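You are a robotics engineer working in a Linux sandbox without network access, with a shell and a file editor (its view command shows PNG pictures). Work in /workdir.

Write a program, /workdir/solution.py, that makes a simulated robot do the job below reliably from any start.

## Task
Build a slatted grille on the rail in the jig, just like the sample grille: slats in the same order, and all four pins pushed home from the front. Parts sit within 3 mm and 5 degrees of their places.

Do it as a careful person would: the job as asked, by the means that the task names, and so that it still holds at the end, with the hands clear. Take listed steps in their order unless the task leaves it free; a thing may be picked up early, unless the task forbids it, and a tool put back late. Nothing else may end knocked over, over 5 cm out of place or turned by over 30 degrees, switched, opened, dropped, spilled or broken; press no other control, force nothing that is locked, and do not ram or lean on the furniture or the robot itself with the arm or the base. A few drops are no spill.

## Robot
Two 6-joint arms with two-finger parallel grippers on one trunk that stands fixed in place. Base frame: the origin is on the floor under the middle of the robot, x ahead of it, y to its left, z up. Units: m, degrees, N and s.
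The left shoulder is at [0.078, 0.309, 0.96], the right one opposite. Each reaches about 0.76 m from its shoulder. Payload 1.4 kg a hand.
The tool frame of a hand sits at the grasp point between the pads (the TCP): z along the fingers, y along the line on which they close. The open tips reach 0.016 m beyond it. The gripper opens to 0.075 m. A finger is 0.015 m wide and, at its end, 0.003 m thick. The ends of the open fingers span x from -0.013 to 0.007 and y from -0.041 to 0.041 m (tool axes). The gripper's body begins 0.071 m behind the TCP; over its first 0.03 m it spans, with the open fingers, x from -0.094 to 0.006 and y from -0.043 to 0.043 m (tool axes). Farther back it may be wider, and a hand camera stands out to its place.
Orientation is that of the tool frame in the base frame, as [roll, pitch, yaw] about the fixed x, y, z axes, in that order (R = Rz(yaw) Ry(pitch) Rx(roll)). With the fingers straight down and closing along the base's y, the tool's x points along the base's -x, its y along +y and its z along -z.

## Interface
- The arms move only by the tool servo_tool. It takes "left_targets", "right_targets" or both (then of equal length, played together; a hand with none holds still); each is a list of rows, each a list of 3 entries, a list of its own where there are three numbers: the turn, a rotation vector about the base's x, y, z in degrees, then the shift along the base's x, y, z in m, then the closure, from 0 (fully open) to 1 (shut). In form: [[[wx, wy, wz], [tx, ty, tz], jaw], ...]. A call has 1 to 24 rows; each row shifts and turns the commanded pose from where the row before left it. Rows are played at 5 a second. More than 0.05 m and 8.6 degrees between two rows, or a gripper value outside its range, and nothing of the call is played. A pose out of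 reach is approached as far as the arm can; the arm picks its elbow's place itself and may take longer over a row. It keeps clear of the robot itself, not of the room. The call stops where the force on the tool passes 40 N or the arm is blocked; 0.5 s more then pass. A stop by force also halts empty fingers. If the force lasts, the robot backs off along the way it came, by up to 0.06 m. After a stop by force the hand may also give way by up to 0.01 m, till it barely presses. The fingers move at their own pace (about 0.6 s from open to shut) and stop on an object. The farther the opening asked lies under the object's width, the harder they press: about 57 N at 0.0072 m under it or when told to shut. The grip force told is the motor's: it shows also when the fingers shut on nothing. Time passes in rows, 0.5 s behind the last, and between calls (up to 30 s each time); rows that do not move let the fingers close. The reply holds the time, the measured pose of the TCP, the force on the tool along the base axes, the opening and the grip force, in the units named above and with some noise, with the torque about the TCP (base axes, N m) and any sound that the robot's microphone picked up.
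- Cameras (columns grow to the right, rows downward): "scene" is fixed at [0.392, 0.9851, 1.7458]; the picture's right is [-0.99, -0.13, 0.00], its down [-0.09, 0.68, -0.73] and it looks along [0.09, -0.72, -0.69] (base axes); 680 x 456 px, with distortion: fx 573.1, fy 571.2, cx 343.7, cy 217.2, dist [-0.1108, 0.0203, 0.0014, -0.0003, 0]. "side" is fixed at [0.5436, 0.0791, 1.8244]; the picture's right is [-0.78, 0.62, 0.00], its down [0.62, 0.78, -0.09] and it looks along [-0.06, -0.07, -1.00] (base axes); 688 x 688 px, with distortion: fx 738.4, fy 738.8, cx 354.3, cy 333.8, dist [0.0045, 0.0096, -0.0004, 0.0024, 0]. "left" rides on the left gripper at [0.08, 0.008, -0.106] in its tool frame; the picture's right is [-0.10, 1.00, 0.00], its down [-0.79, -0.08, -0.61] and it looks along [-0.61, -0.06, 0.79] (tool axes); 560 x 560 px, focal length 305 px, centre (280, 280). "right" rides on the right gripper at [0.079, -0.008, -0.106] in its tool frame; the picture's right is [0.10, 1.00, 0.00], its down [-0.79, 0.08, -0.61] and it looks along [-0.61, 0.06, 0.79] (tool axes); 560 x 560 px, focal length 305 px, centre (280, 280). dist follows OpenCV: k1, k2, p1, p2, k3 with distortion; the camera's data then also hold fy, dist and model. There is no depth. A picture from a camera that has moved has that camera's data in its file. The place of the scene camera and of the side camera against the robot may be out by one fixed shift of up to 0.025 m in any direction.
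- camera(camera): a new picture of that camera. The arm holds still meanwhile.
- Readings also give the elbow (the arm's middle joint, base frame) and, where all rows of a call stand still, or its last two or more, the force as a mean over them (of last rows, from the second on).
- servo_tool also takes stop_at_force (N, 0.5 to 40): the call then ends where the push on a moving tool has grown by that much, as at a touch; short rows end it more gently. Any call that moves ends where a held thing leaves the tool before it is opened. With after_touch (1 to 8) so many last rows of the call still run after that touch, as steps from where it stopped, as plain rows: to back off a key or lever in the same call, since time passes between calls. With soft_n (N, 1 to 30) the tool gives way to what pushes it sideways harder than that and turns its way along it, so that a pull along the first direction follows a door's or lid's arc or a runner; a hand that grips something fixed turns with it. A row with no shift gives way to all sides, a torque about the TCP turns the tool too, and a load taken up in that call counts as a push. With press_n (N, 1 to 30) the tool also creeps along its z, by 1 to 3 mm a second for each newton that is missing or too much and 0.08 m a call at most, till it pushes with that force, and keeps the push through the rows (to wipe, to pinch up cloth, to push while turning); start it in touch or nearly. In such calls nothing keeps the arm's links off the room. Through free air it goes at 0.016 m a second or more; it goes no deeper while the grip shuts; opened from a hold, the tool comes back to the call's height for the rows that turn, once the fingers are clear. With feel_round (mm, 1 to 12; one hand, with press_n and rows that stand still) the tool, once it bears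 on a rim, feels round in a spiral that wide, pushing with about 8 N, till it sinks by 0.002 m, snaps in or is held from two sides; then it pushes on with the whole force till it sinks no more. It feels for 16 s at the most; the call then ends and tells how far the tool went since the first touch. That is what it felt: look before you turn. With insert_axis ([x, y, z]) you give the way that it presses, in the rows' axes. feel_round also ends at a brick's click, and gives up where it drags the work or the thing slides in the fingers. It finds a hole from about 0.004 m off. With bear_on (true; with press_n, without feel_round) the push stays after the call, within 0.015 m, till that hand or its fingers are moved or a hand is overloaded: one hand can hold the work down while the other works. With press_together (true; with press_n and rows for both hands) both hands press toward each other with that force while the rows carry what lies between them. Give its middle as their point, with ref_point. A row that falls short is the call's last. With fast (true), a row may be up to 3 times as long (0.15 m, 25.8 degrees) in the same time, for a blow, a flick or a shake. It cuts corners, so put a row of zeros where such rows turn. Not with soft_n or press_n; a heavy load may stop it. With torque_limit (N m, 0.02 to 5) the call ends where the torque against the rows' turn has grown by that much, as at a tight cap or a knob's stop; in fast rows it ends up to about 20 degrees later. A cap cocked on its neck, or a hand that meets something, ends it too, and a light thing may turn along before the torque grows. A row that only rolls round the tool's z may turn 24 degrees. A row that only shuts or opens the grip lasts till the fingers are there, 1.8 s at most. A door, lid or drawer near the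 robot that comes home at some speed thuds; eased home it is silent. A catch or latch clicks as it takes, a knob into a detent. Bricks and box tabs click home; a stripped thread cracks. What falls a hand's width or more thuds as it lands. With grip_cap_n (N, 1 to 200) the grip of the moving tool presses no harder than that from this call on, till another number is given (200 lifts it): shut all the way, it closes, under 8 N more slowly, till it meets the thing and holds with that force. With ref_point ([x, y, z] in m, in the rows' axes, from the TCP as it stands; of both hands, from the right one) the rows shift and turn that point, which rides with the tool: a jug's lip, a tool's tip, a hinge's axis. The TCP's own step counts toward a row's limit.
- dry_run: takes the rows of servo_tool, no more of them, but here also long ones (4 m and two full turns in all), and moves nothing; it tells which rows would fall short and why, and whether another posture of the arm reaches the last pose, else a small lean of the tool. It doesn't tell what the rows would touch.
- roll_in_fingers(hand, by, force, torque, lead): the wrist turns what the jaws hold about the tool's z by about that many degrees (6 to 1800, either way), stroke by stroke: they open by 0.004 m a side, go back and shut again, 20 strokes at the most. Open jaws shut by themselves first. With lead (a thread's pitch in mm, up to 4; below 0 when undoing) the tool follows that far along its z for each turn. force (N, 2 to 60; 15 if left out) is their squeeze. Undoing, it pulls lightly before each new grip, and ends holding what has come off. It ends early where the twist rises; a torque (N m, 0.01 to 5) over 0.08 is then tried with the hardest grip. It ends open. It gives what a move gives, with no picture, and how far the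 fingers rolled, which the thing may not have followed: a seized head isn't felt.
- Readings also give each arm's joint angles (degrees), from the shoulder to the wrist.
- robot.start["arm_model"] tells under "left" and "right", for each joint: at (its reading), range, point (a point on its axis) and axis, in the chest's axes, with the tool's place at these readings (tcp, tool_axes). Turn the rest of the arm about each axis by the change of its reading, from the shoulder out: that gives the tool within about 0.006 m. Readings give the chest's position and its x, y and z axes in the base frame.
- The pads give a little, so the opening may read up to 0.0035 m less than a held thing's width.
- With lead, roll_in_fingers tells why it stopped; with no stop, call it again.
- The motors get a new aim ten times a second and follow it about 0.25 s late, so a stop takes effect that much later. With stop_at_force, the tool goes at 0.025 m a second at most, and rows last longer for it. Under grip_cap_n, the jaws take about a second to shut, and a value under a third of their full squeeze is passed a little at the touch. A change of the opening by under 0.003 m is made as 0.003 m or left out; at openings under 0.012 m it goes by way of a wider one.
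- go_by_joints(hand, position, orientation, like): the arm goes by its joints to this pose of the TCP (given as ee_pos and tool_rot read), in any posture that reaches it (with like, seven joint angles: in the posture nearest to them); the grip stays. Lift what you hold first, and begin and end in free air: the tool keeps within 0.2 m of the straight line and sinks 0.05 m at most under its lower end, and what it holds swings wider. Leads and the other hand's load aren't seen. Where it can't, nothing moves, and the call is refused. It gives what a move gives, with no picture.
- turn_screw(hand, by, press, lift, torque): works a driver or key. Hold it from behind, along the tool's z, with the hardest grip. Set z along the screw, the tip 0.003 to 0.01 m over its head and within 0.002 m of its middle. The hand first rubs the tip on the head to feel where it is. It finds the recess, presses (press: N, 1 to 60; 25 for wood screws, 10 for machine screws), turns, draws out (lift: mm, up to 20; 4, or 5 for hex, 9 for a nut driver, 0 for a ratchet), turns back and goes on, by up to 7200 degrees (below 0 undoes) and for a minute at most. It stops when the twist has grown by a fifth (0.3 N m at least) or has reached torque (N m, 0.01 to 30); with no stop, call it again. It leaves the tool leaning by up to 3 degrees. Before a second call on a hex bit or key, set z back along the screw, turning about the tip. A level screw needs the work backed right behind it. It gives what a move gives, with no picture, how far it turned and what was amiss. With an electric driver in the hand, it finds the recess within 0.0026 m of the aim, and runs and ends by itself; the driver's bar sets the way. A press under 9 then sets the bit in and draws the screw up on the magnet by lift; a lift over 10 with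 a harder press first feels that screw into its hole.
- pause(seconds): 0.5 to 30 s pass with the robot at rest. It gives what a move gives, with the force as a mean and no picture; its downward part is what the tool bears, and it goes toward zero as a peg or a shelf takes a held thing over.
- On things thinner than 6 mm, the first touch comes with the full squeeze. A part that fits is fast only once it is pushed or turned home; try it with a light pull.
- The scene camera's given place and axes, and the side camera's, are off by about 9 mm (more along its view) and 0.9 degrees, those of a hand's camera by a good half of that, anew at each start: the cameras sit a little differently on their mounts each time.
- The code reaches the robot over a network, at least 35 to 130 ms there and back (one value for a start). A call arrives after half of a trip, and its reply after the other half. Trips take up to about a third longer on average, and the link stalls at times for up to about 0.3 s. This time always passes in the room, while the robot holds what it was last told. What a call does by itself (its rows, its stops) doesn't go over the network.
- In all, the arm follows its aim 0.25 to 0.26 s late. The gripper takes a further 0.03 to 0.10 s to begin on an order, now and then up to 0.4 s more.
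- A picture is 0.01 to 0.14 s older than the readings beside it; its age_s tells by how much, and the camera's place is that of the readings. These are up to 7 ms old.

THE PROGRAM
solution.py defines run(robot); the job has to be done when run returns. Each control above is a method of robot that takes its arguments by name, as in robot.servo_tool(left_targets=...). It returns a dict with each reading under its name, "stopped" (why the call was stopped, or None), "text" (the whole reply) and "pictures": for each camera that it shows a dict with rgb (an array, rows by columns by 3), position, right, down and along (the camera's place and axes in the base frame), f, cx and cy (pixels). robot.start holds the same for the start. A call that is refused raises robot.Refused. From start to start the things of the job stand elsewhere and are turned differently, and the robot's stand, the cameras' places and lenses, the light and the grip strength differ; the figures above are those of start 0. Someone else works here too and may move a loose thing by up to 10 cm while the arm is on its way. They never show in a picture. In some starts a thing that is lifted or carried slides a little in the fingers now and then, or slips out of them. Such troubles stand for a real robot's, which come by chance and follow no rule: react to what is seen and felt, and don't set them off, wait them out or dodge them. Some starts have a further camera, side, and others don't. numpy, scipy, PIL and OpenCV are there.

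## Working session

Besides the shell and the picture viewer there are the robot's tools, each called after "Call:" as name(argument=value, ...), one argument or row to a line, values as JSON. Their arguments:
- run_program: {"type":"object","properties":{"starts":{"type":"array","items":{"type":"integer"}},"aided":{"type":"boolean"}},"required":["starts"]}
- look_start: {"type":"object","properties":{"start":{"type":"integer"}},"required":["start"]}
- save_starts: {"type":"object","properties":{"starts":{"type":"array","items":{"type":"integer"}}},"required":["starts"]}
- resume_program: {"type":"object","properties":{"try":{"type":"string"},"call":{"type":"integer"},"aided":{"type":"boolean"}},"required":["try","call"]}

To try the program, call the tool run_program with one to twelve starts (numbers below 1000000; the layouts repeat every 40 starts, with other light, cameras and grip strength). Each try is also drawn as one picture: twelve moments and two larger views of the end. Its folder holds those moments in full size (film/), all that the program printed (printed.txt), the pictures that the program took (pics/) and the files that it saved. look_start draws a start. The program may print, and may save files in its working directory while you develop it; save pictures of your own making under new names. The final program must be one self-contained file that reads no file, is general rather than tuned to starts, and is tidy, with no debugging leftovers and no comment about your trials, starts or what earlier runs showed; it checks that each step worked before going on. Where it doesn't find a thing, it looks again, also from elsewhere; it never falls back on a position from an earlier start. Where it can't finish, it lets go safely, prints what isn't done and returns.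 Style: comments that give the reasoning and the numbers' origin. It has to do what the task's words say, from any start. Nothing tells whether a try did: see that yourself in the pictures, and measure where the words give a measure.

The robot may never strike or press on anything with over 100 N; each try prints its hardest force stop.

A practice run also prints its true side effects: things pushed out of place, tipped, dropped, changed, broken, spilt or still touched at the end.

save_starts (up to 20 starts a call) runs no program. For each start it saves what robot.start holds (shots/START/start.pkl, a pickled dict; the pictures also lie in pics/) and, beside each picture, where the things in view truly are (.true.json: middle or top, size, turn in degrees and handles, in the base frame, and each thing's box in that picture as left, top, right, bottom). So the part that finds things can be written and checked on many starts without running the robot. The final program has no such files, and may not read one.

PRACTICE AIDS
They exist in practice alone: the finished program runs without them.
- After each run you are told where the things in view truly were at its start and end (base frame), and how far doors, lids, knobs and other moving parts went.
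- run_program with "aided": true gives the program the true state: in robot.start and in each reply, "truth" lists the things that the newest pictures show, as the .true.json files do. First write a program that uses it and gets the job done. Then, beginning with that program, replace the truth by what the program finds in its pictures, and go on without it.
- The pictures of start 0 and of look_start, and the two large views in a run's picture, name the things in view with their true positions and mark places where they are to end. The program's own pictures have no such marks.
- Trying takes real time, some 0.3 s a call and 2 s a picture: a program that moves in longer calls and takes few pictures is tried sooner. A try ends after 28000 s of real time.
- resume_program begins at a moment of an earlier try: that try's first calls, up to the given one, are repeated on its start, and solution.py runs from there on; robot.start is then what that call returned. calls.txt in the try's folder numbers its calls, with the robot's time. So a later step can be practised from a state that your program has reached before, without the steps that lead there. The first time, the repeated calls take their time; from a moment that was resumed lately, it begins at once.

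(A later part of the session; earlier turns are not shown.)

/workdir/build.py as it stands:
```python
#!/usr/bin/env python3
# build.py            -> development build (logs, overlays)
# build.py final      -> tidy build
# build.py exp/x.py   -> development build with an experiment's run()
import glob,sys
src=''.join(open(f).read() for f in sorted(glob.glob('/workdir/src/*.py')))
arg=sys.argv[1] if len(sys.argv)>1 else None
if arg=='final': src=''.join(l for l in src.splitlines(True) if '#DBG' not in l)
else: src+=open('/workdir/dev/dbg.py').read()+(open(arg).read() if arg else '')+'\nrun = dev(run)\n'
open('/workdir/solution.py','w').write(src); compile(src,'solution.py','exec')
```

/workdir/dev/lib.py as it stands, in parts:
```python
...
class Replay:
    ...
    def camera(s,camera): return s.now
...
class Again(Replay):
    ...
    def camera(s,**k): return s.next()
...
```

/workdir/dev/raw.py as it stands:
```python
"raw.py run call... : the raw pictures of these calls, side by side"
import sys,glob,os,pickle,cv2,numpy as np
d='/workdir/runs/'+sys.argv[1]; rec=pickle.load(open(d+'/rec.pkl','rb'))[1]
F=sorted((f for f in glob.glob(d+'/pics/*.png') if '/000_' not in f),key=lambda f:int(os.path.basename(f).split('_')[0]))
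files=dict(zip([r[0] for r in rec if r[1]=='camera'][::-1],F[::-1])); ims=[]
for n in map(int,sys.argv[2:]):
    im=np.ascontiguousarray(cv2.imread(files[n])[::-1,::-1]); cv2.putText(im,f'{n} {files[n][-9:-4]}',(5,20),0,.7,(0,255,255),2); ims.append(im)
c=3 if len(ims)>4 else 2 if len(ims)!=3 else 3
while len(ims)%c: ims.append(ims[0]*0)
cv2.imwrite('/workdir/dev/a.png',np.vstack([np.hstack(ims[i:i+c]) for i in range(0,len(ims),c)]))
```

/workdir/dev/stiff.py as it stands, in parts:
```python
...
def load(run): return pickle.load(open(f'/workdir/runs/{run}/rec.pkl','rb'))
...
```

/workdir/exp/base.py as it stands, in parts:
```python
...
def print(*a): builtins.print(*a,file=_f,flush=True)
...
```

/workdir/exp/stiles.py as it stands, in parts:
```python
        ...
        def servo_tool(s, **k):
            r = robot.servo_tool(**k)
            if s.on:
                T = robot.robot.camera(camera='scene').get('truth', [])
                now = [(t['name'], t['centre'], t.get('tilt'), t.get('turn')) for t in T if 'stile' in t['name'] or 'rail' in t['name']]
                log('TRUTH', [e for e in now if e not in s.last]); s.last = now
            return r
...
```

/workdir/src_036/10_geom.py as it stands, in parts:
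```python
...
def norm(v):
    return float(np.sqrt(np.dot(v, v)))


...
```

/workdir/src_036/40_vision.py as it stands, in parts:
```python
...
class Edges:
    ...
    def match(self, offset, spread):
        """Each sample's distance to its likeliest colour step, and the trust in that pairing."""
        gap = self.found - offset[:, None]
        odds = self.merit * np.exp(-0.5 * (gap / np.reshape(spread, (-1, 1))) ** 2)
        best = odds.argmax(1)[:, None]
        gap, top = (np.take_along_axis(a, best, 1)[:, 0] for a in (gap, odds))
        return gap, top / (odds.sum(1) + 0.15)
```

```bash
cd /workdir && ./rg 036_start245 128 182 170 | grep -v "CHECKPOINT\|settle"
```

```text
[128] mv r 17 t=269 err [ 0.1 -1.4 1.6] F [4.0, 3.1, -0.3] w 4.9 50.2 
[129] mv l 13 t=272 err [ 1. -1. 1.5] F [0.7, 0.5, 2.9] w 29.0 0.1 
[130] mv l 9 t=274 err [-1.5 -0.5 0. ] F [-5.1, 1.1, 1.1] w 29.0 0.1 
[132] pic r cam [ 0.7 -1.1 -0.1 0. 0. -0.1] ji:0.95 st:0.89 st:0.99 tora:1.00 besl:0.82 besl:0.96 whsl:0.98
[132] pic l cam [-1.3 -1.5 0.8 0.1 -0. -0.1] ji:0.95 st:0.93 st:0.95 whsl:0.96 whsl:0.92 whsl:0.90 whsl:0.96 wasl:0.76 wasl:0.71
[133] mv l 13 t=279 err [-1.5 -0.1 0.1] F [-0.4, 0.2, 0.7] w 29.0 0.1 
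[134] mv l 1 t=280 err [-1.1 -0.1 -0.3] F [-0.7, -0.5, 0.1] w 12.0 49.7 
[135] mv r 1 t=281 err [-0.6 -0.4 0.6] F [0.4, 0.5, 0.8] w 20.9 0.2 
[136] mv r 6 t=283 err [ 1.5 1.7 -3. ] F [3.7, 2.1, -0.3] w 20.9 0.0 
[138] pic l cam [-1.7 -1.3 0.8 0.1 -0.1 -0. ] ji:0.94 st:0.96 st:1.00 whsl:0.85 whsl:0.90 whsl:0.97 whsl:0.82 wasl:0.72 wasl:0.67
[138] pic r cam [ 1.7 -2.2 -0.8 0.2 0.2 -0. ] ji:0.92 st:0.99 st:0.99 tora:1.00 besl:0.99 besl:0.92 whsl:0.89
[138] confirm white slat 0.84 0.88 [-0.1 0. 0.4 0.1 0.2 -0.1]
[138] pic l cam [-0.1 -0.1 0. -0. 0. 0. ] ji:0.93 st:0.96 st:1.00 whsl:0.93 whsl:0.89 whsl:0.95 whsl:0.91 wasl:0.67 wasl:0.71
[138] pic r cam [ 0. -0.1 0.1 -0. -0. -0. ] ji:0.92 st:1.00 st:0.99 tora:1.00 besl:0.99 besl:0.95 whsl:0.89
[138] HELD left -1 1.5
[139] mv r 14 t=289 err [ 2.7 2.3 -2.8] F [2.1, 1.5, 1.4] w 20.9 0.1 
[140] mv l 16 t=294 err [-0.9 1.1 1.3] F [-2.1, 2.3, 0.6] w 12.0 50.1 
[140] view right cost 7.4
[141] mv r 13 t=297 err [-2. -1.9 1.5] F [-5.8, -0.3, -1.1] w 5.9 0.0 
[143] pic l cam [-1.2 -0.8 1.1 0. -0.1 -0.1] st:0.79 st:0.92 whsl:0.95
[143] pic r cam [ 0.8 -0.6 0.3 0. 0.1 -0.1] st:0.91 whsl:0.98
[144] mv l 5 t=300 err [0.4 0.3 4.9] F [0.2, 0.2, 0.6] w 12.0 50.0 
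[145] mv l 9 t=302 err [-0.9 -0.5 1.6] F [-0.7, 1.3, 0.4] w 12.0 49.5 
[146] mv l 9 t=305 err [-0.4 1.4 0.7] F [5.4, -6.5, -2.4] w 12.0 50.0 
[148] pic l cam [-0.7 -0.3 -0.8 0.2 -0.1 -0. ] ji:0.90 st:0.84 st:0.99 whsl:0.97
[148] pic r cam [ 0.4 -0.4 0.2 0. -0. 0. ] st:0.96 whsl:0.93
[148] AIM [-0.3 5. 6.3] [-0.9 5. 6.3]
[149] mv l 16 t=310 err [0. 1.2 1.4] F [4.7, -5.6, -2.7] w 12.0 49.6 
[149] PECK 0 [0. 0. 0.] [0. 0. 0.] [ -0.7 3.3 -30.2]
[150] mv l 3 t=311 err [-1.1 -0.3 -2. ] F [2.0, -1.3, -1.7] w 12.0 49.7 
[152] pic l cam [-0.5 -0. 0.4 0. -0. -0. ] ji:0.94 st:0.89 st:0.99 whsl:0.97
[152] pic r cam [ 0.3 -0.1 0.2 0. -0. -0. ] st:0.93 st:0.84 whsl:0.99
[152] SEEN [ 0.2 0.7 -14.8] [ -0.1 0.8 -14.9]
[153] mv l 7 t=314 err [-0.4 2.1 1.2] F [-1.2, 1.6, 1.4] w 12.0 50.2 
[154] mv l 4 t=315 err [ 0.1 -0.5 0.2] F [-1.1, 0.9, 1.3] w 12.0 50.0 
[155] mv l 16 t=319 err [ 0.5 -0.6 0.9] F [0.7, 1.5, 1.1] w 12.0 50.0 
[155] PECK 0 [0. 0. 0.] [0. 0. 0.] [ 0.3 1.4 -15.5]
[156] mv l 3 t=320 err [-0.5 0.6 -6.7] F [-0.6, 0.0, -1.6] w 12.0 50.4 
[158] pic l cam [-0.7 -0.2 0.7 0. -0.1 -0. ] ji:0.87 st:0.91 st:0.96 besl:0.98 besl:1.00 whsl:0.90 pi:0.88
[158] pic r cam [ 0.4 -0.3 0.1 0. 0. -0. ] st:0.94 st:0.86 whsl:0.96
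[158] SEEN [ -0.6 2.3 -15.1] [ -0.5 1.5 -15.5]
[158] pivot [ -0.4 0.8 -10.9]
[159] mv l 6 t=323 err [ 0.2 0.6 -0.8] F [-0.1, 1.0, -3.9] w 12.0 49.9 
[160] mv l 21 t=328 err [ 0.1 -1.1 2.7] F [-2.7, 3.3, 2.3] w 12.0 50.1 
[161] mv l 9 t=330 err [0.2 0.3 2. ] F [-3.7, 2.7, 3.0] w 12.0 50.2 
[161] SINK 1 [[0.5, 0.6, 0.8], [0.9, 0.6, 1.2]]
[162] mv l 1 t=332 err [ 0.6 -0.7 4.7] F [-2.0, 0.7, 2.1] w 16.9 0.1 
[163] mv l 5 t=333 err [-1.9 -0.9 0.4] F [-4.5, 5.9, 5.1] w 17.0 0.4 
[164] mv l 7 t=335 err [ 0.4 -0.6 -5.7] F [3.0, -2.2, -3.4] w 16.9 0.0 
[165] mv l 1 t=336 err [-0.4 0.1 -6. ] F [-1.4, 2.1, -0.2] w 0.0 39.0 
[166] pic l cam [-0.7 -0.4 0.6 0. -0.1 -0. ] ji:0.80 st:0.78 st:0.10 besl:0.64 whsl:0.61 pi:1.00
[167] pic r cam [ 0.2 -0.2 0.1 0. 0. 0. ] st:0.95 st:0.27
[167] confirm white slat 0.59 0.53 [ 0.5 0.4 -1.1 -1.3 -2.6 -1.2]
[167] PROUD white slat 0.6 [[0.0, 0.0, -0.5], [0.0, 0.0, -0.1]]
[167] SET white slat
[167] DOUBT stile 0.38
[167] view left cost 2.1
[168] mv l 24 t=347 err [ 0.3 -1.9 -2.1] F [0.6, -1.0, -0.2] w 6.0 0.2 ['heard: thud']
[169] pic l cam [ 0.4 0.9 -0. -0. 0.1 -0.1] ji:1.00 st:0.89 st:0.03 tora:1.00
[169] confirm stile 0.03 0.07 [ 0.2 7.8 0.5 -0.4 1.2 -0.7]
[169] PROUD stile 0.03 [[0.1, -0.0, 1.0]]
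[169] view left cost 1.2
[170] mv l 20 t=353 err [ 0. -2.1 -2.1] F [7.5, -3.6, 0.8] w 6.0 0.1 
[171] pic l cam [-1. -0.7 -2.2 0.2 -0.2 -0. ] st:0.24
[171] confirm stile 0.24 0.23 [ 2.2 14.9 1.4 0.4 0.5 -2.4]
[171] PROUD stile 0.24 [[0.0, 0.0, 1.0]]
[171] TROUBLE the stile is not where it was advance>undisturbed>proud>lose
[171] view left cost 1.6
[172] mv l 24 t=360 err [1.9 1.5 1.6] F [2.2, -1.4, 0.1] w 6.0 0.0 
[173] mv l 24 t=366 err [1.8 0.5 0.9] F [2.2, -0.5, 0.3] w 6.0 0.0 
[174] mv l 22 t=371 err [0.5 1. 1.5] F [2.7, -2.4, 0.8] w 6.0 0.0 
[175] pic l cam [ 0.2 -1.1 -0.5 0.1 0.1 -0.1] ji:0.92 st:0.93 tora:0.98 besl:1.00 besl:1.00 besl:1.00 besl:1.00 besl:1.00 whsl:0.27 pi:0.99
[175] view right cost 2.7
[176] mv r 24 t=377 err [1.8 1. 3.6] F [2.7, -1.4, 0.3] w 5.9 0.0 
[177] mv r 5 t=379 err [ 1.3 -0.2 1.8] F [5.9, -1.7, -0.6] w 5.9 0.0 
[178] pic r cam [ 0.3 -0.5 -0.3 0. -0. 0. ] ji:0.93 st:0.98 tora:1.00 besl:0.98 besl:1.00 besl:0.98 besl:0.99 besl:0.99 whsl:1.00 whsl:0.84 whsl:0.23 pi:0.99 pi:0.98
[178] part stile 0.95 [0.417 0.111 0.749]
[178] UNSTACK white slat left
[179] mv l 15 t=386 err [-1.4 -1.2 3.7] F [-5.9, 1.4, -0.1] w 32.0 0.0 
[180] pic l cam [-0.5 0.4 1.5 0.1 -0.1 0.1] ji:0.87 st:0.67 st:1.00 tora:1.00 whsl:1.00 whsl:0.90 whsl:0.99 whsl:0.12 wasl:0.94
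[180] confirm white slat 0.11 0.47 [11.9 -0.6 -0.1 0.4 0.2 -4. ]
[180] TROUBLE the white slat is not where it was unstack>pick>hover_over>lose
[180] view left cost 1.8
[181] mv l 13 t=391 err [ 0.1 -0. -3. ] F [1.3, -0.6, -0.6] w 6.0 0.0 
[182] pic l cam [-0.2 -1.2 -0.9 0. 0. -0.2] ji:0.88 st:0.93 tora:0.99 whsl:0.97
[182] view right cost 1.4
```

```bash
cd /workdir && ./rg 034_start230 140 150 150 | grep -v "CHECKPOINT\|settle"; ./py dev/raw.py 036_start245 157 158 166 167
```

```text
[140] pic r cam [-0.2 0. 0.2 0. 0.1 -0. ] ji:0.97 st:0.93 st:0.93 tora:1.00 whsl:0.99 wasl:1.00
[140] pic l cam [-0.2 -0.4 -0.2 -0. -0. 0. ] ji:0.87 st:0.90 st:0.91 tora:0.99 besl:1.00 whsl:0.92 whsl:1.00 whsl:0.93 whsl:0.99 wasl:0.88
[140] SEEN [ -2.1 -1.2 -12.8] [ -0.3 -1.5 -12.7]
[140] pivot [-0.3 -0.5 -8.5]
[141] mv r 6 t=281 err [-2.3 0.8 3. ] F [1.2, 0.4, -3.8] w 12.0 57.5 
[142] mv r 21 t=286 err [-0.7 -0.4 3.4] F [-5.2, -6.9, 6.2] w 12.0 57.9 
[143] mv r 9 t=288 err [-1.2 -0.3 2. ] F [-0.2, -0.7, 0.9] w 12.0 57.9 
[143] SINK 1 [[-0.9, 0.0, 3.7], [-0.6, 0.0, 2.6]]
[144] mv r 1 t=289 err [-0.9 0.1 5.1] F [0.5, 0.1, 0.2] w 17.0 0.0 
[145] mv r 8 t=292 err [-2.7 0. -4.6] F [0.5, 1.2, -2.1] w 17.0 0.1 
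[146] mv r 7 t=294 err [-1.7 -1.8 -6.7] F [2.3, 2.4, -1.5] w 17.0 0.1 
[147] mv r 1 t=295 err [-1.8 -2.3 -6.6] F [1.2, 1.0, -2.2] w 0.0 44.6 
[148] pic l cam [-0.1 -0.3 -0. -0. -0. 0. ] ji:0.79 st:0.44 st:0.85 tora:1.00 besl:0.99 whsl:0.94 whsl:0.91 whsl:0.96 whsl:0.96 wasl:0.94
[149] pic r cam [ 0.1 -0. 0.4 -0. -0. 0. ] ji:0.66 st:0.00 st:0.81 whsl:0.20
[149] confirm white slat 0.52 0.6 [-0.2 -0.1 -1.1 0.1 -0.2 0.2]
[149] PROUD white slat 0.52 [[-1.0, 0.0, 1.2], [-0.3, 0.0, 1.1]]
[149] SET white slat
[149] DOUBT stile 0.34
[149] view left cost 0.7
[150] mv l 13 t=302 err [ 0.3 -2.1 -3.5] F [4.3, 1.1, 2.3] w 5.5 0.0 
```

View /workdir/dev/a.png

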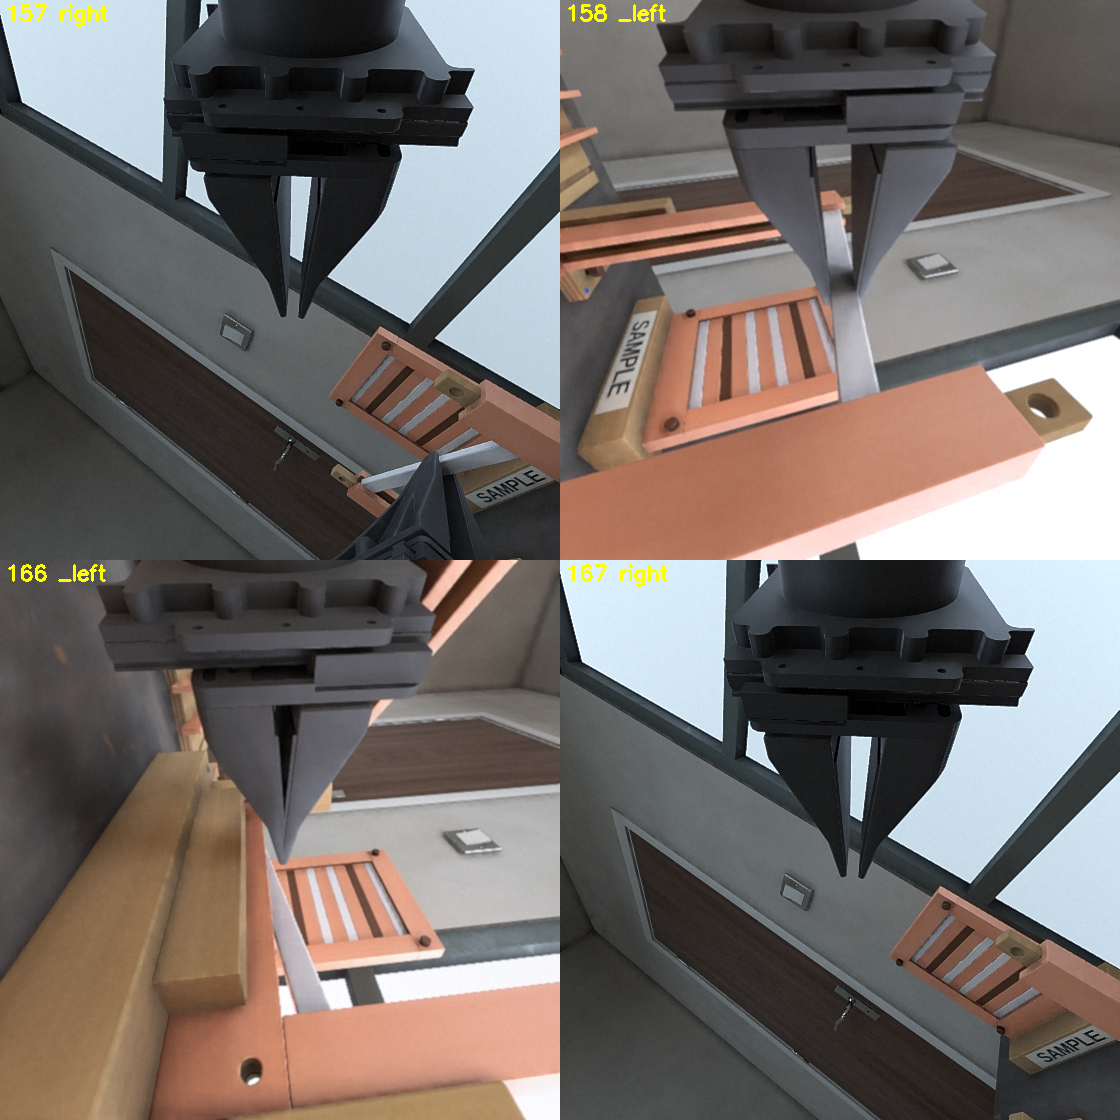

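```bash
cd /workdir && cat > solution.py <<'E'
import pickle
def run(robot):
    st,rec=pickle.load(open('/workdir/runs/036_start245/rec.pkl','rb'))
    def show(tag):
        r=robot.camera(camera='scene')
        print(tag,[(t.get('middle'),t.get('turn'),t.get('size')) for t in r['truth'] if 'stile' in str(t)][:2] if tag!='x' else r['truth'][0])
    show('x')
    for n,name,k,r in rec:
        if 159<n<=165:
            a=robot.servo_tool(**k); print(n,a['time_s'],a['left_ee_pos'],r['left_ee_pos']); show(n)
E
```

```text
(no output)
```

Call:
resume_program(
  try="036_start245",
  call=159,
  aided=true,
)

```text
start 245: the program ran to its end; ended at 336 s after 13 calls; force stops 0; side effects: none; picture: runs/037_start245/film.png
truly, at the start (base frame, m): grille stile middle [0.393, 0.049, 0.749], turned 1.0 degrees; grille stile middle [0.489, 0.045, 0.749], turned -16.0 degrees; white slat middle [0.405, -0.25, 0.754], turned -90.0 degrees; beech slat middle [0.405, 0.29, 0.758], turned -90.0 degrees; walnut slat middle [0.557, -0.25, 0.754], turned -90.0 degrees; beech slat middle [0.443, 0.29, 0.758], turned -90.0 degrees; white slat middle [0.443, -0.25, 0.754], turned -90.0 degrees; beech slat middle [0.481, 0.29, 0.758], turned -90.0 degrees; white slat middle [0.481, -0.25, 0.754], turned -90.0 degrees; beech slat middle [0.519, 0.29, 0.758], turned -90.0 degrees; walnut slat middle [0.595, -0.25, 0.754], turned -90.0 degrees; beech slat middle [0.557, 0.29, 0.758], turned -90.0 degrees; white slat middle [0.519, -0.25, 0.754], turned -90.0 degrees; top grille rail middle [0.785, -0.132, 0.756], turned 87.0 degrees; walnut pin middle [0.67, 0.358, 0.757], turned -90.0 degrees; walnut pin middle [0.67, 0.313, 0.757], turned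 -90.0 degrees
truly, at the end (base frame, m): grille stile middle [0.595, 0.107, 0.909], turned -90.0 degrees; grille stile middle [0.595, -0.067, 0.909], turned 91.0 degrees; white slat middle [0.595, 0.021, 0.826], turned -90.0 degrees; beech slat middle [0.405, 0.29, 0.758], turned -90.0 degrees; walnut slat middle [0.557, -0.25, 0.754], turned -90.0 degrees; beech slat middle [0.443, 0.29, 0.758], turned -90.0 degrees; white slat middle [0.443, -0.25, 0.754], turned -90.0 degrees; beech slat middle [0.481, 0.29, 0.758], turned -90.0 degrees; white slat middle [0.481, -0.25, 0.754], turned -90.0 degrees; beech slat middle [0.519, 0.29, 0.758], turned -90.0 degrees; walnut slat middle [0.595, -0.25, 0.754], turned -90.0 degrees; beech slat middle [0.557, 0.29, 0.758], turned -90.0 degrees; white slat middle [0.519, -0.25, 0.754], turned -90.0 degrees; top grille rail middle [0.785, -0.132, 0.756], turned 87.0 degrees; walnut pin middle [0.67, 0.358, 0.757], turned -90.0 degrees; walnut pin middle [0.67, 0.313, 0.757], turned -90.0 degrees
x {'name': 'grille stile', 'centre': [0.595, 0.107, 0.909], 'size': [0.026, 0.018, 0.223], 'yaw': -90.0, 'tilt': 180, 'foot_top_z': [0.798, 1.021]}
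160 327.9 [0.5807, 0.0036, 0.8358] [0.5812, 0.0028, 0.8361]
160 [(None, None, [0.026, 0.018, 0.223]), (None, None, [0.026, 0.018, 0.223])]
161 330.4 [0.5812, 0.004, 0.8358] [0.5814, 0.0041, 0.8355]
161 [(None, None, [0.026, 0.018, 0.223]), (None, None, [0.026, 0.018, 0.223])]
162 331.5 [0.5823, 0.0027, 0.8398] [0.5818, 0.0031, 0.8382]
162 [(None, None, [0.026, 0.018, 0.223]), (None, None, [0.026, 0.018, 0.223])]
163 333.2 [0.581, 0.0029, 0.8387] [0.5793, 0.0029, 0.8386]
163 [(None, None, [0.026, 0.018, 0.223]), (None, None, [0.026, 0.018, 0.223])]
164 335.3 [0.5471, 0.0026, 0.8346] [0.5472, 0.0034, 0.8322]
164 [(None, None, [0.026, 0.018, 0.223]), (None, None, [0.026, 0.018, 0.223])]
165 336.2 [0.5467, 0.0034, 0.8353] [0.5464, 0.0041, 0.8319]
165 [(None, None, [0.026, 0.018, 0.223]), (None, None, [0.026, 0.018, 0.223])]
```

```bash
cd /workdir && cat > solution.py <<'E'
def run(robot):
    for c in ('left','scene'):
        r=robot.camera(camera=c)
    print(r['truth'][:3])
E
```

```text
(no output)
```

Call:
resume_program(
  try="036_start245",
  call=162,
  aided=true,
)

```text
start 245: the program ran to its end; ended at 332 s after 2 calls; force stops 0; side effects: sd slat0 is still touched; sd rail is still touched; picture: runs/038_start245/film.png
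truly, at the start (base frame, m): grille stile middle [0.393, 0.049, 0.749], turned 1.0 degrees; grille stile middle [0.489, 0.045, 0.749], turned -16.0 degrees; white slat middle [0.405, -0.25, 0.754], turned -90.0 degrees; beech slat middle [0.405, 0.29, 0.758], turned -90.0 degrees; walnut slat middle [0.557, -0.25, 0.754], turned -90.0 degrees; beech slat middle [0.443, 0.29, 0.758], turned -90.0 degrees; white slat middle [0.443, -0.25, 0.754], turned -90.0 degrees; beech slat middle [0.481, 0.29, 0.758], turned -90.0 degrees; white slat middle [0.481, -0.25, 0.754], turned -90.0 degrees; beech slat middle [0.519, 0.29, 0.758], turned -90.0 degrees; walnut slat middle [0.595, -0.25, 0.754], turned -90.0 degrees; beech slat middle [0.557, 0.29, 0.758], turned -90.0 degrees; white slat middle [0.519, -0.25, 0.754], turned -90.0 degrees; top grille rail middle [0.785, -0.132, 0.756], turned 87.0 degrees; walnut pin middle [0.67, 0.358, 0.757], turned -90.0 degrees; walnut pin middle [0.67, 0.313, 0.757], turned -90.0 degrees
truly, at the end (base frame, m): grille stile middle [0.595, 0.107, 0.909], turned -90.0 degrees; grille stile middle [0.595, -0.067, 0.909], turned 90.0 degrees; white slat middle [0.595, 0.019, 0.832], turned -90.0 degrees; beech slat middle [0.405, 0.29, 0.758], turned -90.0 degrees; walnut slat middle [0.557, -0.25, 0.754], turned -90.0 degrees; beech slat middle [0.443, 0.29, 0.758], turned -90.0 degrees; white slat middle [0.443, -0.25, 0.754], turned -90.0 degrees; beech slat middle [0.481, 0.29, 0.758], turned -90.0 degrees; white slat middle [0.481, -0.25, 0.754], turned -90.0 degrees; beech slat middle [0.519, 0.29, 0.758], turned -90.0 degrees; walnut slat middle [0.595, -0.25, 0.754], turned -90.0 degrees; beech slat middle [0.557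, 0.29, 0.758], turned -90.0 degrees; white slat middle [0.519, -0.25, 0.754], turned -90.0 degrees; top grille rail middle [0.785, -0.132, 0.756], turned 87.0 degrees; walnut pin middle [0.67, 0.358, 0.757], turned -90.0 degrees; walnut pin middle [0.67, 0.313, 0.757], turned -90.0 degrees
[{'name': 'grille stile', 'centre': [0.595, 0.107, 0.909], 'size': [0.026, 0.018, 0.223], 'yaw': -90.0, 'tilt': 180, 'foot_top_z': [0.798, 1.021]}, {'name': 'grille stile', 'centre': [0.595, -0.067, 0.909], 'size': [0.026, 0.018, 0.223], 'yaw': 90.0, 'tilt': 0, 'foot_top_z': [0.798, 1.021]}, {'name': 'white slat', 'centre': [0.595, 0.019, 0.832], 'size': [0.162, 0.006, 0.013], 'yaw': -90.0, 'tilt': 4, 'foot_top_z': [0.82, 0.844]}]
```

Call:
resume_program(
  try="036_start245",
  call=164,
  aided=true,
)

```text
start 245: the program ran to its end; ended at 335 s after 2 calls; force stops 0; side effects: sd stile l is still touched; picture: runs/039_start245/film.png
truly, at the start (base frame, m): grille stile middle [0.393, 0.049, 0.749], turned 1.0 degrees; grille stile middle [0.489, 0.045, 0.749], turned -16.0 degrees; white slat middle [0.405, -0.25, 0.754], turned -90.0 degrees; beech slat middle [0.405, 0.29, 0.758], turned -90.0 degrees; walnut slat middle [0.557, -0.25, 0.754], turned -90.0 degrees; beech slat middle [0.443, 0.29, 0.758], turned -90.0 degrees; white slat middle [0.443, -0.25, 0.754], turned -90.0 degrees; beech slat middle [0.481, 0.29, 0.758], turned -90.0 degrees; white slat middle [0.481, -0.25, 0.754], turned -90.0 degrees; beech slat middle [0.519, 0.29, 0.758], turned -90.0 degrees; walnut slat middle [0.595, -0.25, 0.754], turned -90.0 degrees; beech slat middle [0.557, 0.29, 0.758], turned -90.0 degrees; white slat middle [0.519, -0.25,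 0.754], turned -90.0 degrees; top grille rail middle [0.785, -0.132, 0.756], turned 87.0 degrees; walnut pin middle [0.67, 0.358, 0.757], turned -90.0 degrees; walnut pin middle [0.67, 0.313, 0.757], turned -90.0 degrees
truly, at the end (base frame, m): grille stile middle [0.51, 0.044, 0.862], turned -58.0 degrees; grille stile middle [0.595, -0.067, 0.909], turned 88.0 degrees; white slat middle [0.61, 0.018, 0.824], turned -101.0 degrees; beech slat middle [0.405, 0.29, 0.758], turned -90.0 degrees; walnut slat middle [0.557, -0.25, 0.754], turned -90.0 degrees; beech slat middle [0.443, 0.29, 0.758], turned -90.0 degrees; white slat middle [0.443, -0.25, 0.754], turned -90.0 degrees; beech slat middle [0.481, 0.29, 0.758], turned -90.0 degrees; white slat middle [0.481, -0.25, 0.754], turned -90.0 degrees; beech slat middle [0.519, 0.29, 0.758], turned -90.0 degrees; walnut slat middle [0.595, -0.25, 0.754], turned -90.0 degrees; beech slat middle [0.557, 0.29, 0.758], turned -90.0 degrees; white slat middle [0.519, -0.25, 0.754], turned -90.0 degrees; top grille rail middle [0.785, -0.132, 0.756], turned 87.0 degrees; walnut pin middle [0.67, 0.358, 0.757], turned -90.0 degrees; walnut pin middle [0.67, 0.313, 0.757], turned -90.0 degrees
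[{'name': 'grille stile', 'centre': [0.51, 0.044, 0.862], 'size': [0.026, 0.018, 0.223], 'yaw': -58.0, 'tilt': 110, 'foot_top_z': [0.814, 0.91]}, {'name': 'grille stile', 'centre': [0.595, -0.067, 0.909], 'size': [0.026, 0.018, 0.223], 'yaw': 88.0, 'tilt': 0, 'foot_top_z': [0.798, 1.021]}, {'name': 'white slat', 'centre': [0.61, 0.018, 0.824], 'size': [0.162, 0.006, 0.013], 'yaw': -101.0, 'tilt': 7, 'foot_top_z': [0.807, 0.84]}]
```

```bash
cd /workdir && cat > solution.py <<'E'
def run(robot):
    print('start', robot.start.get('time_s'), (robot.start.get('truth') or [])[:3], robot.start['text'][-300:])
    for c in range(4):
        r=robot.camera(camera='scene')
        print(r.get('time_s'),[(t['centre'],t['yaw'],t['tilt']) for t in r['truth'][:3]])
E
```

```text
(no output)
```

Call:
resume_program(
  try="036_start245",
  call=163,
  aided=true,
)

```text
start 245: the program ran to its end; ended at 334 s after 4 calls; force stops 0; side effects: sd stile l is still touched; picture: runs/040_start245/film.png
truly, at the start (base frame, m): grille stile middle [0.393, 0.049, 0.749], turned 1.0 degrees; grille stile middle [0.489, 0.045, 0.749], turned -16.0 degrees; white slat middle [0.405, -0.25, 0.754], turned -90.0 degrees; beech slat middle [0.405, 0.29, 0.758], turned -90.0 degrees; walnut slat middle [0.557, -0.25, 0.754], turned -90.0 degrees; beech slat middle [0.443, 0.29, 0.758], turned -90.0 degrees; white slat middle [0.443, -0.25, 0.754], turned -90.0 degrees; beech slat middle [0.481, 0.29, 0.758], turned -90.0 degrees; white slat middle [0.481, -0.25, 0.754], turned -90.0 degrees; beech slat middle [0.519, 0.29, 0.758], turned -90.0 degrees; walnut slat middle [0.595, -0.25, 0.754], turned -90.0 degrees; beech slat middle [0.557, 0.29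, 0.758], turned -90.0 degrees; white slat middle [0.519, -0.25, 0.754], turned -90.0 degrees; top grille rail middle [0.785, -0.132, 0.756], turned 87.0 degrees; walnut pin middle [0.67, 0.358, 0.757], turned -90.0 degrees; walnut pin middle [0.67, 0.313, 0.757], turned -90.0 degrees
truly, at the end (base frame, m): grille stile middle [0.542, 0.045, 0.891], turned -63.0 degrees; grille stile middle [0.595, -0.067, 0.909], turned 90.0 degrees; white slat middle [0.594, 0.019, 0.833], turned -89.0 degrees; beech slat middle [0.405, 0.29, 0.758], turned -90.0 degrees; walnut slat middle [0.557, -0.25, 0.754], turned -90.0 degrees; beech slat middle [0.443, 0.29, 0.758], turned -90.0 degrees; white slat middle [0.443, -0.25, 0.754], turned -90.0 degrees; beech slat middle [0.481, 0.29, 0.758], turned -90.0 degrees; white slat middle [0.481, -0.25, 0.754], turned -90.0 degrees; beech slat middle [0.519, 0.29, 0.758], turned -90.0 degrees; walnut slat middle [0.595, -0.25, 0.754], turned -90.0 degrees; beech slat middle [0.557, 0.29, 0.758], turned -90.0 degrees; white slat middle [0.519, -0.25, 0.754], turned -90.0 degrees; top grille rail middle [0.785, -0.132, 0.756], turned 87.0 degrees; walnut pin middle [0.67, 0.358, 0.757], turned -90.0 degrees; walnut pin middle [0.67, 0.313, 0.757], turned -90.0 degrees
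start 333.1 [{'name': 'grille stile', 'centre': [0.575, 0.05, 0.909], 'size': [0.026, 0.018, 0.223], 'yaw': -83.0, 'tilt': 143, 'foot_top_z': [0.811, 1.007]}, {'name': 'grille stile', 'centre': [0.595, -0.067, 0.909], 'size': [0.026, 0.018, 0.223], 'yaw': 90.0, 'tilt': 0, 'foot_top_z': [0.798, 1.021]}, {'name': 'white slat', 'centre': [0.594, 0.019, 0.833], 'size': [0.162, 0.006, 0.013], 'yaw': -89.0, 'tilt': 6, 'foot_top_z': [0.82, 0.846]}] r_width: 0.0059
right_grasp_force: 0.1
right_joint angles: [1.6, 28.8, 0.0, 74.1, 11.2, 19.8, 40.1]
right_elbow: [0.2069, -0.296, 1.1908]
left joints allow a turn about the tool's z of: [210.0, -20.0]
chest position: [0.0, -0.0, 0.9601]
chest axes: [[1.0, 0.0, 0.0], [0.0, 1.0, 0.0], [0.0, 0.0, 1.0]]
None [([0.57, 0.049, 0.908], -79.0, 141), ([0.595, -0.067, 0.909], 90.0, 0), ([0.594, 0.019, 0.833], -89.0, 6)]
None [([0.566, 0.049, 0.907], -77.0, 140), ([0.595, -0.067, 0.909], 90.0, 0), ([0.594, 0.019, 0.833], -89.0, 6)]
None [([0.563, 0.049, 0.905], -75.0, 138), ([0.595, -0.067, 0.909], 90.0, 0), ([0.594, 0.019, 0.833], -89.0, 6)]
None [([0.552, 0.047, 0.899], -69.0, 133), ([0.595, -0.067, 0.909], 90.0, 0), ([0.594, 0.019, 0.833], -89.0, 6)]
```

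```bash
cd /workdir && ./build.py; ./lg 036_start247 130 | awk -F'[][]' '$2>=765' | grep -v SURPRISE | head -60; echo; ./lg 036_start275 130 | awk -F'[][]' '$2>=700 && $2<=790' | grep -v "SURPRISE\|AIM"| head -30
```

```text
[767]   PROUD pin 0.96 [[0.5, 0.4, -0.3]]
[767] SET pin
[767] PICK pin left 2.8 [  -1.2   -4.3   16.5 -125.6  -96.4  -33.7] [-14. -31.  62.  65.  30.  90.]
[774] HELD left 0 2.2
[784]   AIM [-6.7 -1.1  1.8] [-6.7 -1.1  1.8]
[789]   RUB 0 [ 4.6 -0.8  2.2] [ 4.6 -0.8  2.2] [ 4.6 -0.6  1.9]
[793]   RUB 1 [ 7.6 -0.9  1.8] [ 7.6 -0.9  1.8] [ 7.6 -0.8  1.6]
[797]   RUB 2 [ 7.9 -1.3  0.9] [ 7.9 -1.3  0.9] [ 7.9 -1.1  1.3]
[801]   RUB 3 [ 7.2 -1.5  0.4] [ 7.2 -1.5  0.4] [ 7.2 -1.2  0.6]
[805]   RUB 4 [ 6.6 -1.4 -0.1] [ 6.6 -1.4 -0.1] [ 6.6 -1.2  0.2]
[809]   RUB 5 [ 6.  -1.8 -0.1] [ 6.  -1.8 -0.1] [ 6.  -1.6  0.1]
[813]   RUB 6 [ 5.6 -1.8 -0.5] [ 5.6 -1.8 -0.5] [ 5.6 -1.6 -0.2]
[817]   RUB 7 [ 5.5 -1.6 -0.6] [ 5.5 -1.6 -0.6] [ 5.5 -1.3 -0.4]
[821]   RUB 8 [ 4.9 -2.  -0.6] [ 4.9 -2.  -0.6] [ 4.9 -1.7 -0.3]
[825]   RUB 9 [ 4.7 -1.6 -0.8] [ 4.7 -1.6 -0.8] [ 4.7 -1.3 -0.4]
[825] TROUBLE the pin didn't go in advance>add>set_pin>thread
[827] PASS 5.0 [ 0.3  -0.06  0.83] [0.2 0.3 0.9] [-0.3  0.   0.9] 0 [-43. -64. 127. -35. -34.  -1.] [ 13. -59. 131. -20.  64.  44.
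[840] TROUBLE the right hand missed the pin bring>fetch>pass_on>hand_over
[977]   confirm pin 0.27 0.3 [  1.7  -1.6  -2.8 -12.1   4.4  -8.3]
[977]   PROUD pin 0.28 [[-1.0, 0.0, -0.0]]
[979]   confirm pin 0.35 0.39 [ 1.1  3.4  7.8 19.5  5.6 -5.1]
[979]   PROUD pin 0.37 [[-1.0, 0.0, 0.1]]
[979] TROUBLE the pin is not where it was add>see_home>proud>lose
[1070] PICK pin right 4.1 [ -0.   -0.  -20.1   0.    0.  165. ] [ 53. -29.  46.  71.  -0. -55.]
[1074]   confirm pin 0.05 0.09 [-1.2 12.6  0.7 -0.1 -0.8  1.1]
[1074] TROUBLE the pin is not where it was take_up>pick>hover_over>lose
[1210]   confirm pin 0.18 0.26 [  2.    1.2   9.   -2.2  10.3 -16. ]
[1210]   PROUD pin 0.18 [[-1.0, -0.0, -0.0]]
[1212]   confirm pin 0.29 0.5 [ 1.3  3.   8.  18.9 -5.1 19.8]
[1212]   PROUD pin 0.3 [[-1.0, 0.0, 0.0]]
[1212] TROUBLE the pin is not where it was add>see_home>proud>lose
[1348]   confirm pin 0.39 0.39 [-0.2 -0.1 -0.2  0.4 -0.7 -0. ]
[1348]   PROUD pin 0.41 [[-2.4, -0.2, -0.8]]
[1350]   confirm pin 0.4 0.42 [-0.1 -0.2  1.6  2.4  0.1  0.2]
[1350]   PROUD pin 0.42 [[-4.8, 0.8, 0.6]]
[1350] TROUBLE the pin is not where it was add>see_home>proud>lose
[1484]   confirm pin 0.34 0.57 [-1.4  1.6 -9.7  6.1 -3.7  1.4]
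[1484]   PROUD pin 0.52 [[9.0, 0.6, -1.9]]
[1486]   confirm pin 0.45 0.4 [-1.6  3.1 -2.3 14.  14.8 16.5]
[1486]   PROUD pin 0.48 [[-3.9, 0.5, -0.2]]
[1486] TROUBLE the pin is not where it was add>see_home>proud>lose
[1532] TROUBLE no way to pick up the pin bring>fetch>take_up>draw_near
[1536] real 3622 cpu 712 MB 742 began 10:07

[700]   PECK 0 [0. 0. 0.] [0. 0. 0.] [ 1.8 -0.4 -0.9]
[703]   SEEN [ 0.9 -0.1 -3.2] [ 0.5 -0.8 -3.2]
[703]    pivot [-0.9 -0.1 -2.7]
[705]   SINK 1 [[0.3, -0.1, -0.7], [0.4, -0.1, -0.7]]
[711]   PROUD top rail 0.97 [[0.4, 0.2, 0.1], [0.6, 0.2, -0.0]]
[711] SET top rail
[711] PICK pin left 3.0 [ -5.8   0.   16.5  -0.  140.    0. ] [  6. -25.  44.  35.  -2.   6.]
[717] HELD left 0 1.0
[729]    lean 0.0 0.79
[729]    lean 0.8 0.9
[729]    lean 1.6 0.98
[729]    lean 2.4000000000000004 0.97
[729]    lean 3.2 0.98
[729]    lean 4.0 0.98
[730]   RUB 0 [13.9  1.   0.5] [ 2.6 -0.1  0. ] [ 2.6 -0.3 -1. ]
[733]    lean 0.0 0.62
[733]    lean 0.8 0.9
[733]    lean 1.6 0.98
[733]    lean 2.4000000000000004 0.98
[733]    lean 3.2 0.97
[733]    lean 4.0 0.98
[734]   RUB 1 [14.5 -0.7  0.5] [ 2.8 -0.2  0.2] [ 2.9 -0.2 -0.9]
[737]    lean 0.0 0.52
[737]    lean 0.8 0.9
[737]    lean 1.6 0.97
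[737]    lean 2.4000000000000004 0.97
[737]    lean 3.2 0.97
[737]    lean 4.0 0.97
[738]   RUB 2 [14.9 -0.4  0.5] [ 2.7 -0.2  0.2] [ 2.7 -0.3 -0.9]
[741]    lean 0.0 0.65
```

```bash
cd /workdir && ./lg 036_start275 130 | awk -F'[][]' '$2>=739 && $2<=850' | grep "RUB\|AIM\|TROU"; ./rg 036_start247 826 841 120 | grep -v "CHECKPOINT"; ./py dev/raw.py 036_start247 796 797 824 825
```

```text
[742]   RUB 3 [14.7 -1.4  0.5] [ 3.1 -1.   0.1] [ 3.1 -0.9 -0.9]
[746]   RUB 4 [15.2 -2.3  0.1] [ 3.7 -2.1 -0.1] [ 3.7 -2.3 -1.2]
[750]   RUB 5 [14.5 -1.4  0.7] [ 4.4 -2.6  0.3] [ 4.4 -2.7 -0.6]
[754]   RUB 6 [15.6 -2.   0.6] [ 5.2 -3.   0.3] [ 5.2 -3.3 -0.8]
[758]   RUB 7 [13.6 -1.4  0.9] [ 5.6 -3.2  0.5] [ 5.6 -3.2 -0.2]
[762]   RUB 8 [15.  -1.4  0.9] [ 5.6 -2.9  0.5] [ 5.6 -3.  -0.4]
[766]   RUB 9 [14.4 -1.3  0.7] [ 5.9 -2.9  0.2] [ 6.  -2.8 -0.7]
[766] TROUBLE the pin didn't go in advance>add>set_pin>thread
[776]   AIM [-4.5 -1.8  1.1] [-6.  -2.1  0.6]
[782]   RUB 0 [14.  -0.2  0.6] [13.5  0.4  0.4] [13.5  0.1  0.3]
[816]   AIM [-6.2 -0.1  0.2] [-6.   0.4  0.2]
[821]   RUB 0 [13.9 -0.2  0. ] [13.7  0.2  0. ] [13.7  0.2 -0.1]
[826] mv l 7 t=1702 err [-1. 1.8 -6.1] F [1.9, -1.8, -0.3] w 11.5 57.0 
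[827] pic l cam [ 1.3 0.1 1.2 -0. 0.2 0. ] ji:0.91 st:0.93 besl:1.00 besl:1.00 besl:0.87 besl:0.94 besl:1.00 whsl:0.99 w
[827] PASS 5.0 [ 0.3 -0.06 0.83] [0.2 0.3 0.9] [-0.3 0. 0.9] 0 [-43. -64. 127. -35. -34. -1.] [ 13. -59. 131. -20. 64. 4
[828] mv r 24 t=1709 err [ 0.1 0.4 -2.9] F [0.0, 1.4, -1.1] w 5.1 0.0 
[829] mv r 6 t=1711 err [ 0.5 1.3 -2. ] F [1.3, 1.0, 1.4] w 5.1 0.2 
[830] mv l 24 t=1718 err [ 0.5 1.1 -1.6] F [0.0, -0.3, 2.7] w 11.5 56.6 
[831] mv l 9 t=1720 err [ 1.3 2.3 -2.7] F [3.1, -2.8, -3.7] w 11.5 57.0 
[832] mv r 24 t=1725 err [-0.1 -0.2 1.2] F [0.0, -1.6, 2.8] w 22.1 0.0 
[833] mv r 3 t=1727 err [ 0.4 0.1 -0.3] F [0.1, -1.9, 1.5] w 22.1 0.1 
[834] mv r 9 t=1729 err [-1.5 -0.2 -0.2] F [-0.7, 0.7, 1.3] w 22.1 0.0 
[834] settle [-1.4 -0.2 -0.2]
[836] pic l cam [ 0.6 -0.2 -0.2 0.1 0.1 0. ] ji:0.98 st:0.99 besl:0.96 besl:1.00 besl:1.00 besl:1.00 whsl:1.00 whsl:0.99
[836] pic r cam [ 0.5 -1. -0.2 0.2 0. 0. ] ji:0.84 st:0.57 st:0.94 tora:1.00 besl:0.99 besl:1.00 besl:1.00 besl:0.98 bes
[837] mv r 13 t=1734 err [-0.3 0.2 0.1] F [-2.7, -1.3, 4.2] w 22.1 0.1 
[837] settle [ 0.5 -0.4 -0.1]
[838] mv r 1 t=1734 err [-0.4 0.4 -0.4] F [0.6, -0.6, -0.6] w 11.5 57.0 
[839] mv r 1 t=1735 err [0. 1.1 0.1] F [0.3, -0.5, -0.2] w 21.4 0.0 
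[840] mv r 4 t=1737 err [-2.4 0. -1.9] F [-0.8, 1.3, -3.3] w 21.4 0.1 
[840] TROUBLE the right hand missed the pin bring>fetch>pass_on>hand_over
[841] pic l cam [0.1 0. 0.2 0. 0. 0. ] ji:0.97 st:0.98 besl:0.99 besl:1.00 besl:0.99 besl:1.00 whsl:1.00 whsl:1.00 whsl:
```

View /workdir/dev/a.png

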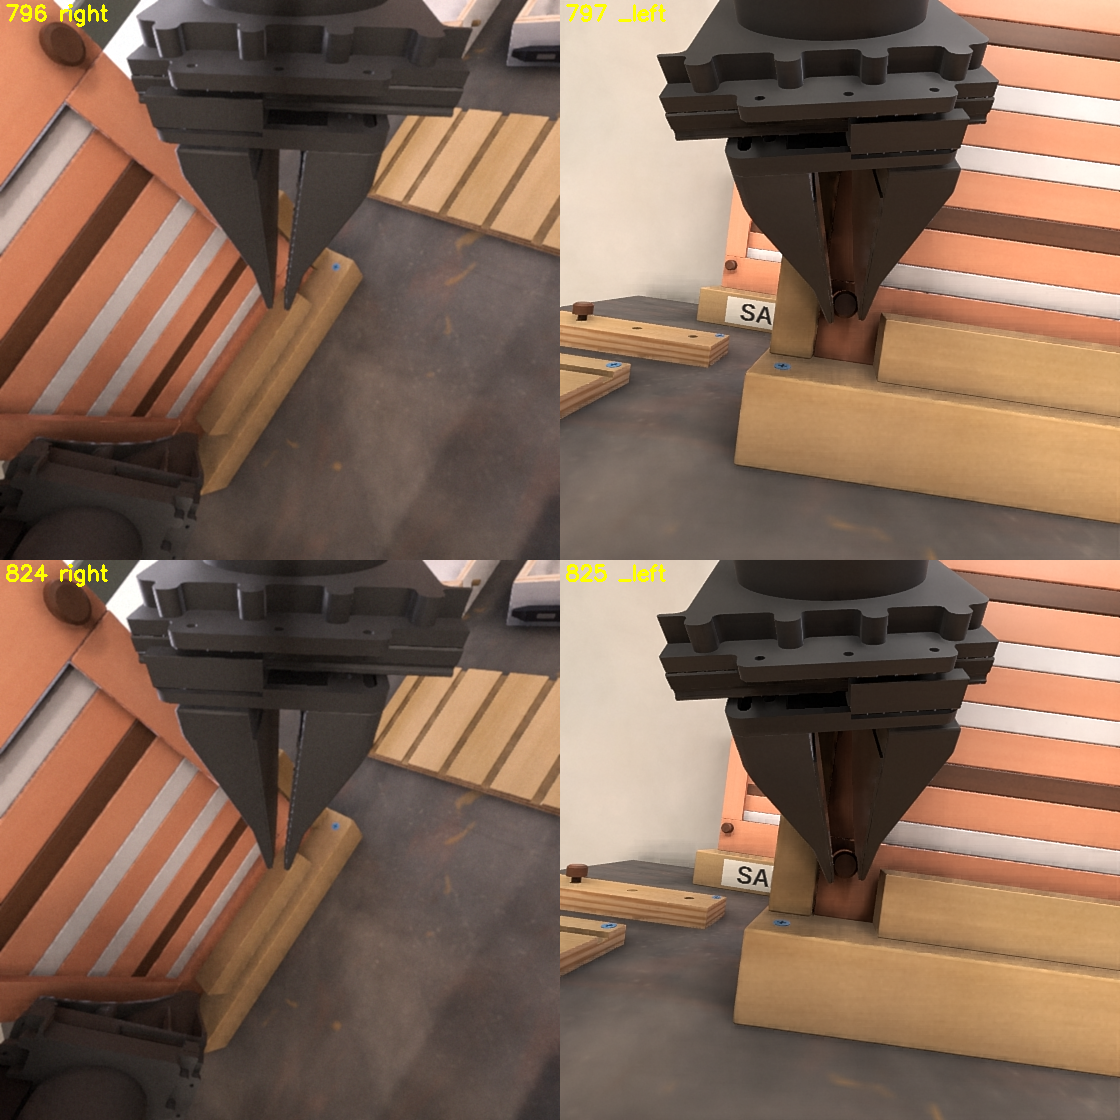

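```bash
cd /workdir && cat > dev/pinviews.py <<'E'
import glob,pickle,re,sys,numpy as np
for d in sorted(sum((glob.glob(f'/workdir/runs/{r}_*') for r in sys.argv[1:]),[])):
    st,rec=pickle.load(open(d+'/rec.pkl','rb')); R={n:(name,k,r) for n,name,k,r in rec}
    out=[];cost=None
    for l in open(d+'/out.txt'):
        m=re.match(r'\[(\d+)\]\s+(.*)',l)
        if not m: continue
        n,t=int(m[1]),m[2]
        if t.startswith('view'): cost=float(t.split()[-1])
        if t.startswith('RUB 0'):
            h=R[n][1]['camera']; w=R[n-1][1].get('camera')
            if not w: continue
            k=n
            while R[k][0]=='camera': k-=1
            p=np.array(R[k][2][h+'_ee_pos']); a=np.array(R[n][2]['pictures'][h]['position'])-p; b=np.array(R[n-1][2]['pictures'][w]['position'])-p
            ang=lambda v:int(np.degrees(np.arccos(-v[0]/np.linalg.norm(v))))
            out.append([h[0],ang(a),ang(b),cost,0])
        if t.startswith('RUB') and out: out[-1][-1]+=1
    print(d[-12:],'  '.join('%s own%2d w%2d c%4.1f n%-2d'%tuple(o) for o in out))
E
./py dev/pinviews.py 034 036
```

```text
034_start200 l own68 w60 c 1.7 n2   l own63 w62 c 2.9 n2   l own 3 w61 c 6.4 n2   l own11 w49 c 3.5 n2 
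034_start203 l own64 w59 c 2.6 n1   l own67 w63 c 2.9 n1   l own 5 w41 c 3.7 n2   l own 7 w56 c 3.4 n3 
034_start206 
034_start207 l own32 w61 c 3.4 n1   l own24 w52 c 1.6 n1   l own 9 w63 c 4.5 n2   l own 2 w74 c 2.9 n2 
034_start209 l own63 w60 c 2.4 n1   l own63 w66 c 2.4 n1   l own 7 w48 c 4.1 n9   l own23 w71 c 5.1 n3 
034_start210 l own74 w66 c 3.1 n1   l own63 w57 c 2.3 n2   l own 1 w57 c 4.0 n2   l own10 w47 c 2.4 n2 
034_start211 l own57 w58 c 2.4 n1   l own71 w63 c 2.0 n2   l own 3 w58 c 3.8 n10  l own 4 w64 c10.4 n2   l own 7 w63 c 2.9 n2 
034_start212 
034_start228 l own74 w49 c 2.8 n1   l own69 w63 c 3.1 n1   l own 8 w84 c 5.1 n2   l own14 w52 c 3.3 n3 
034_start229 l own63 w61 c 3.6 n1   l own66 w80 c 2.7 n1   l own14 w64 c 6.1 n2   l own12 w69 c 3.7 n3 
034_start230 
034_start231 l own22 w73 c 2.9 n1   l own10 w53 c 2.5 n2   l own11 w68 c 5.6 n2   l own13 w77 c 3.6 n2 
036_start241 l own67 w73 c 2.7 n1   l own67 w71 c 2.2 n1   l own 3 w50 c 4.2 n2   l own66 w66 c 2.5 n2 
036_start244 l own16 w73 c 3.3 n1   l own32 w84 c 3.4 n1   l own13 w77 c 5.3 n2   l own 6 w59 c 2.8 n1 
036_start245 
036_start247 l own31 w76 c 2.5 n1   l own17 w64 c 2.8 n1   l own 3 w61 c 4.9 n10
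036_start253 l own75 w58 c 2.3 n1   l own47 w57 c 3.6 n2   l own11 w65 c 4.4 n2   l own81 w71 c 3.0 n3 
036_start254 l own77 w53 c 1.9 n1   l own75 w60 c 2.2 n1   l own 8 w71 c 5.4 n2   l own10 w60 c 5.4 n2 
036_start256 l own78 w71 c 1.9 n1   l own77 w53 c 2.3 n1   l own 7 w73 c 9.6 n2   l own 8 w57 c 2.8 n2 
036_start258 l own71 w42 c 2.3 n1   l own69 w62 c 2.9 n1   l own11 w77 c 4.3 n2   l own10 w60 c 4.0 n2 
036_start259 l own65 w84 c 2.4 n1   l own69 w68 c 2.6 n1   l own 3 w82 c 4.2 n2   l own63 w65 c 2.6 n2 
036_start264 l own59 w63 c 2.2 n1   l own59 w69 c 2.0 n1   l own10 w75 c 6.2 n2   l own 9 w64 c 2.9 n2 
036_start272 l own71 w50 c 2.7 n1   l own68 w62 c 3.1 n1   l own12 w76 c 6.7 n2   l own73 w69 c 2.7 n2 
036_start275 l own62 w55 c 2.6 n10  l own70 w56 c 1.6 n1   l own73 w63 c 2.8 n1   l own 7 w52 c 9.9 n2   l own74 w57 c 3.0 n2 
```

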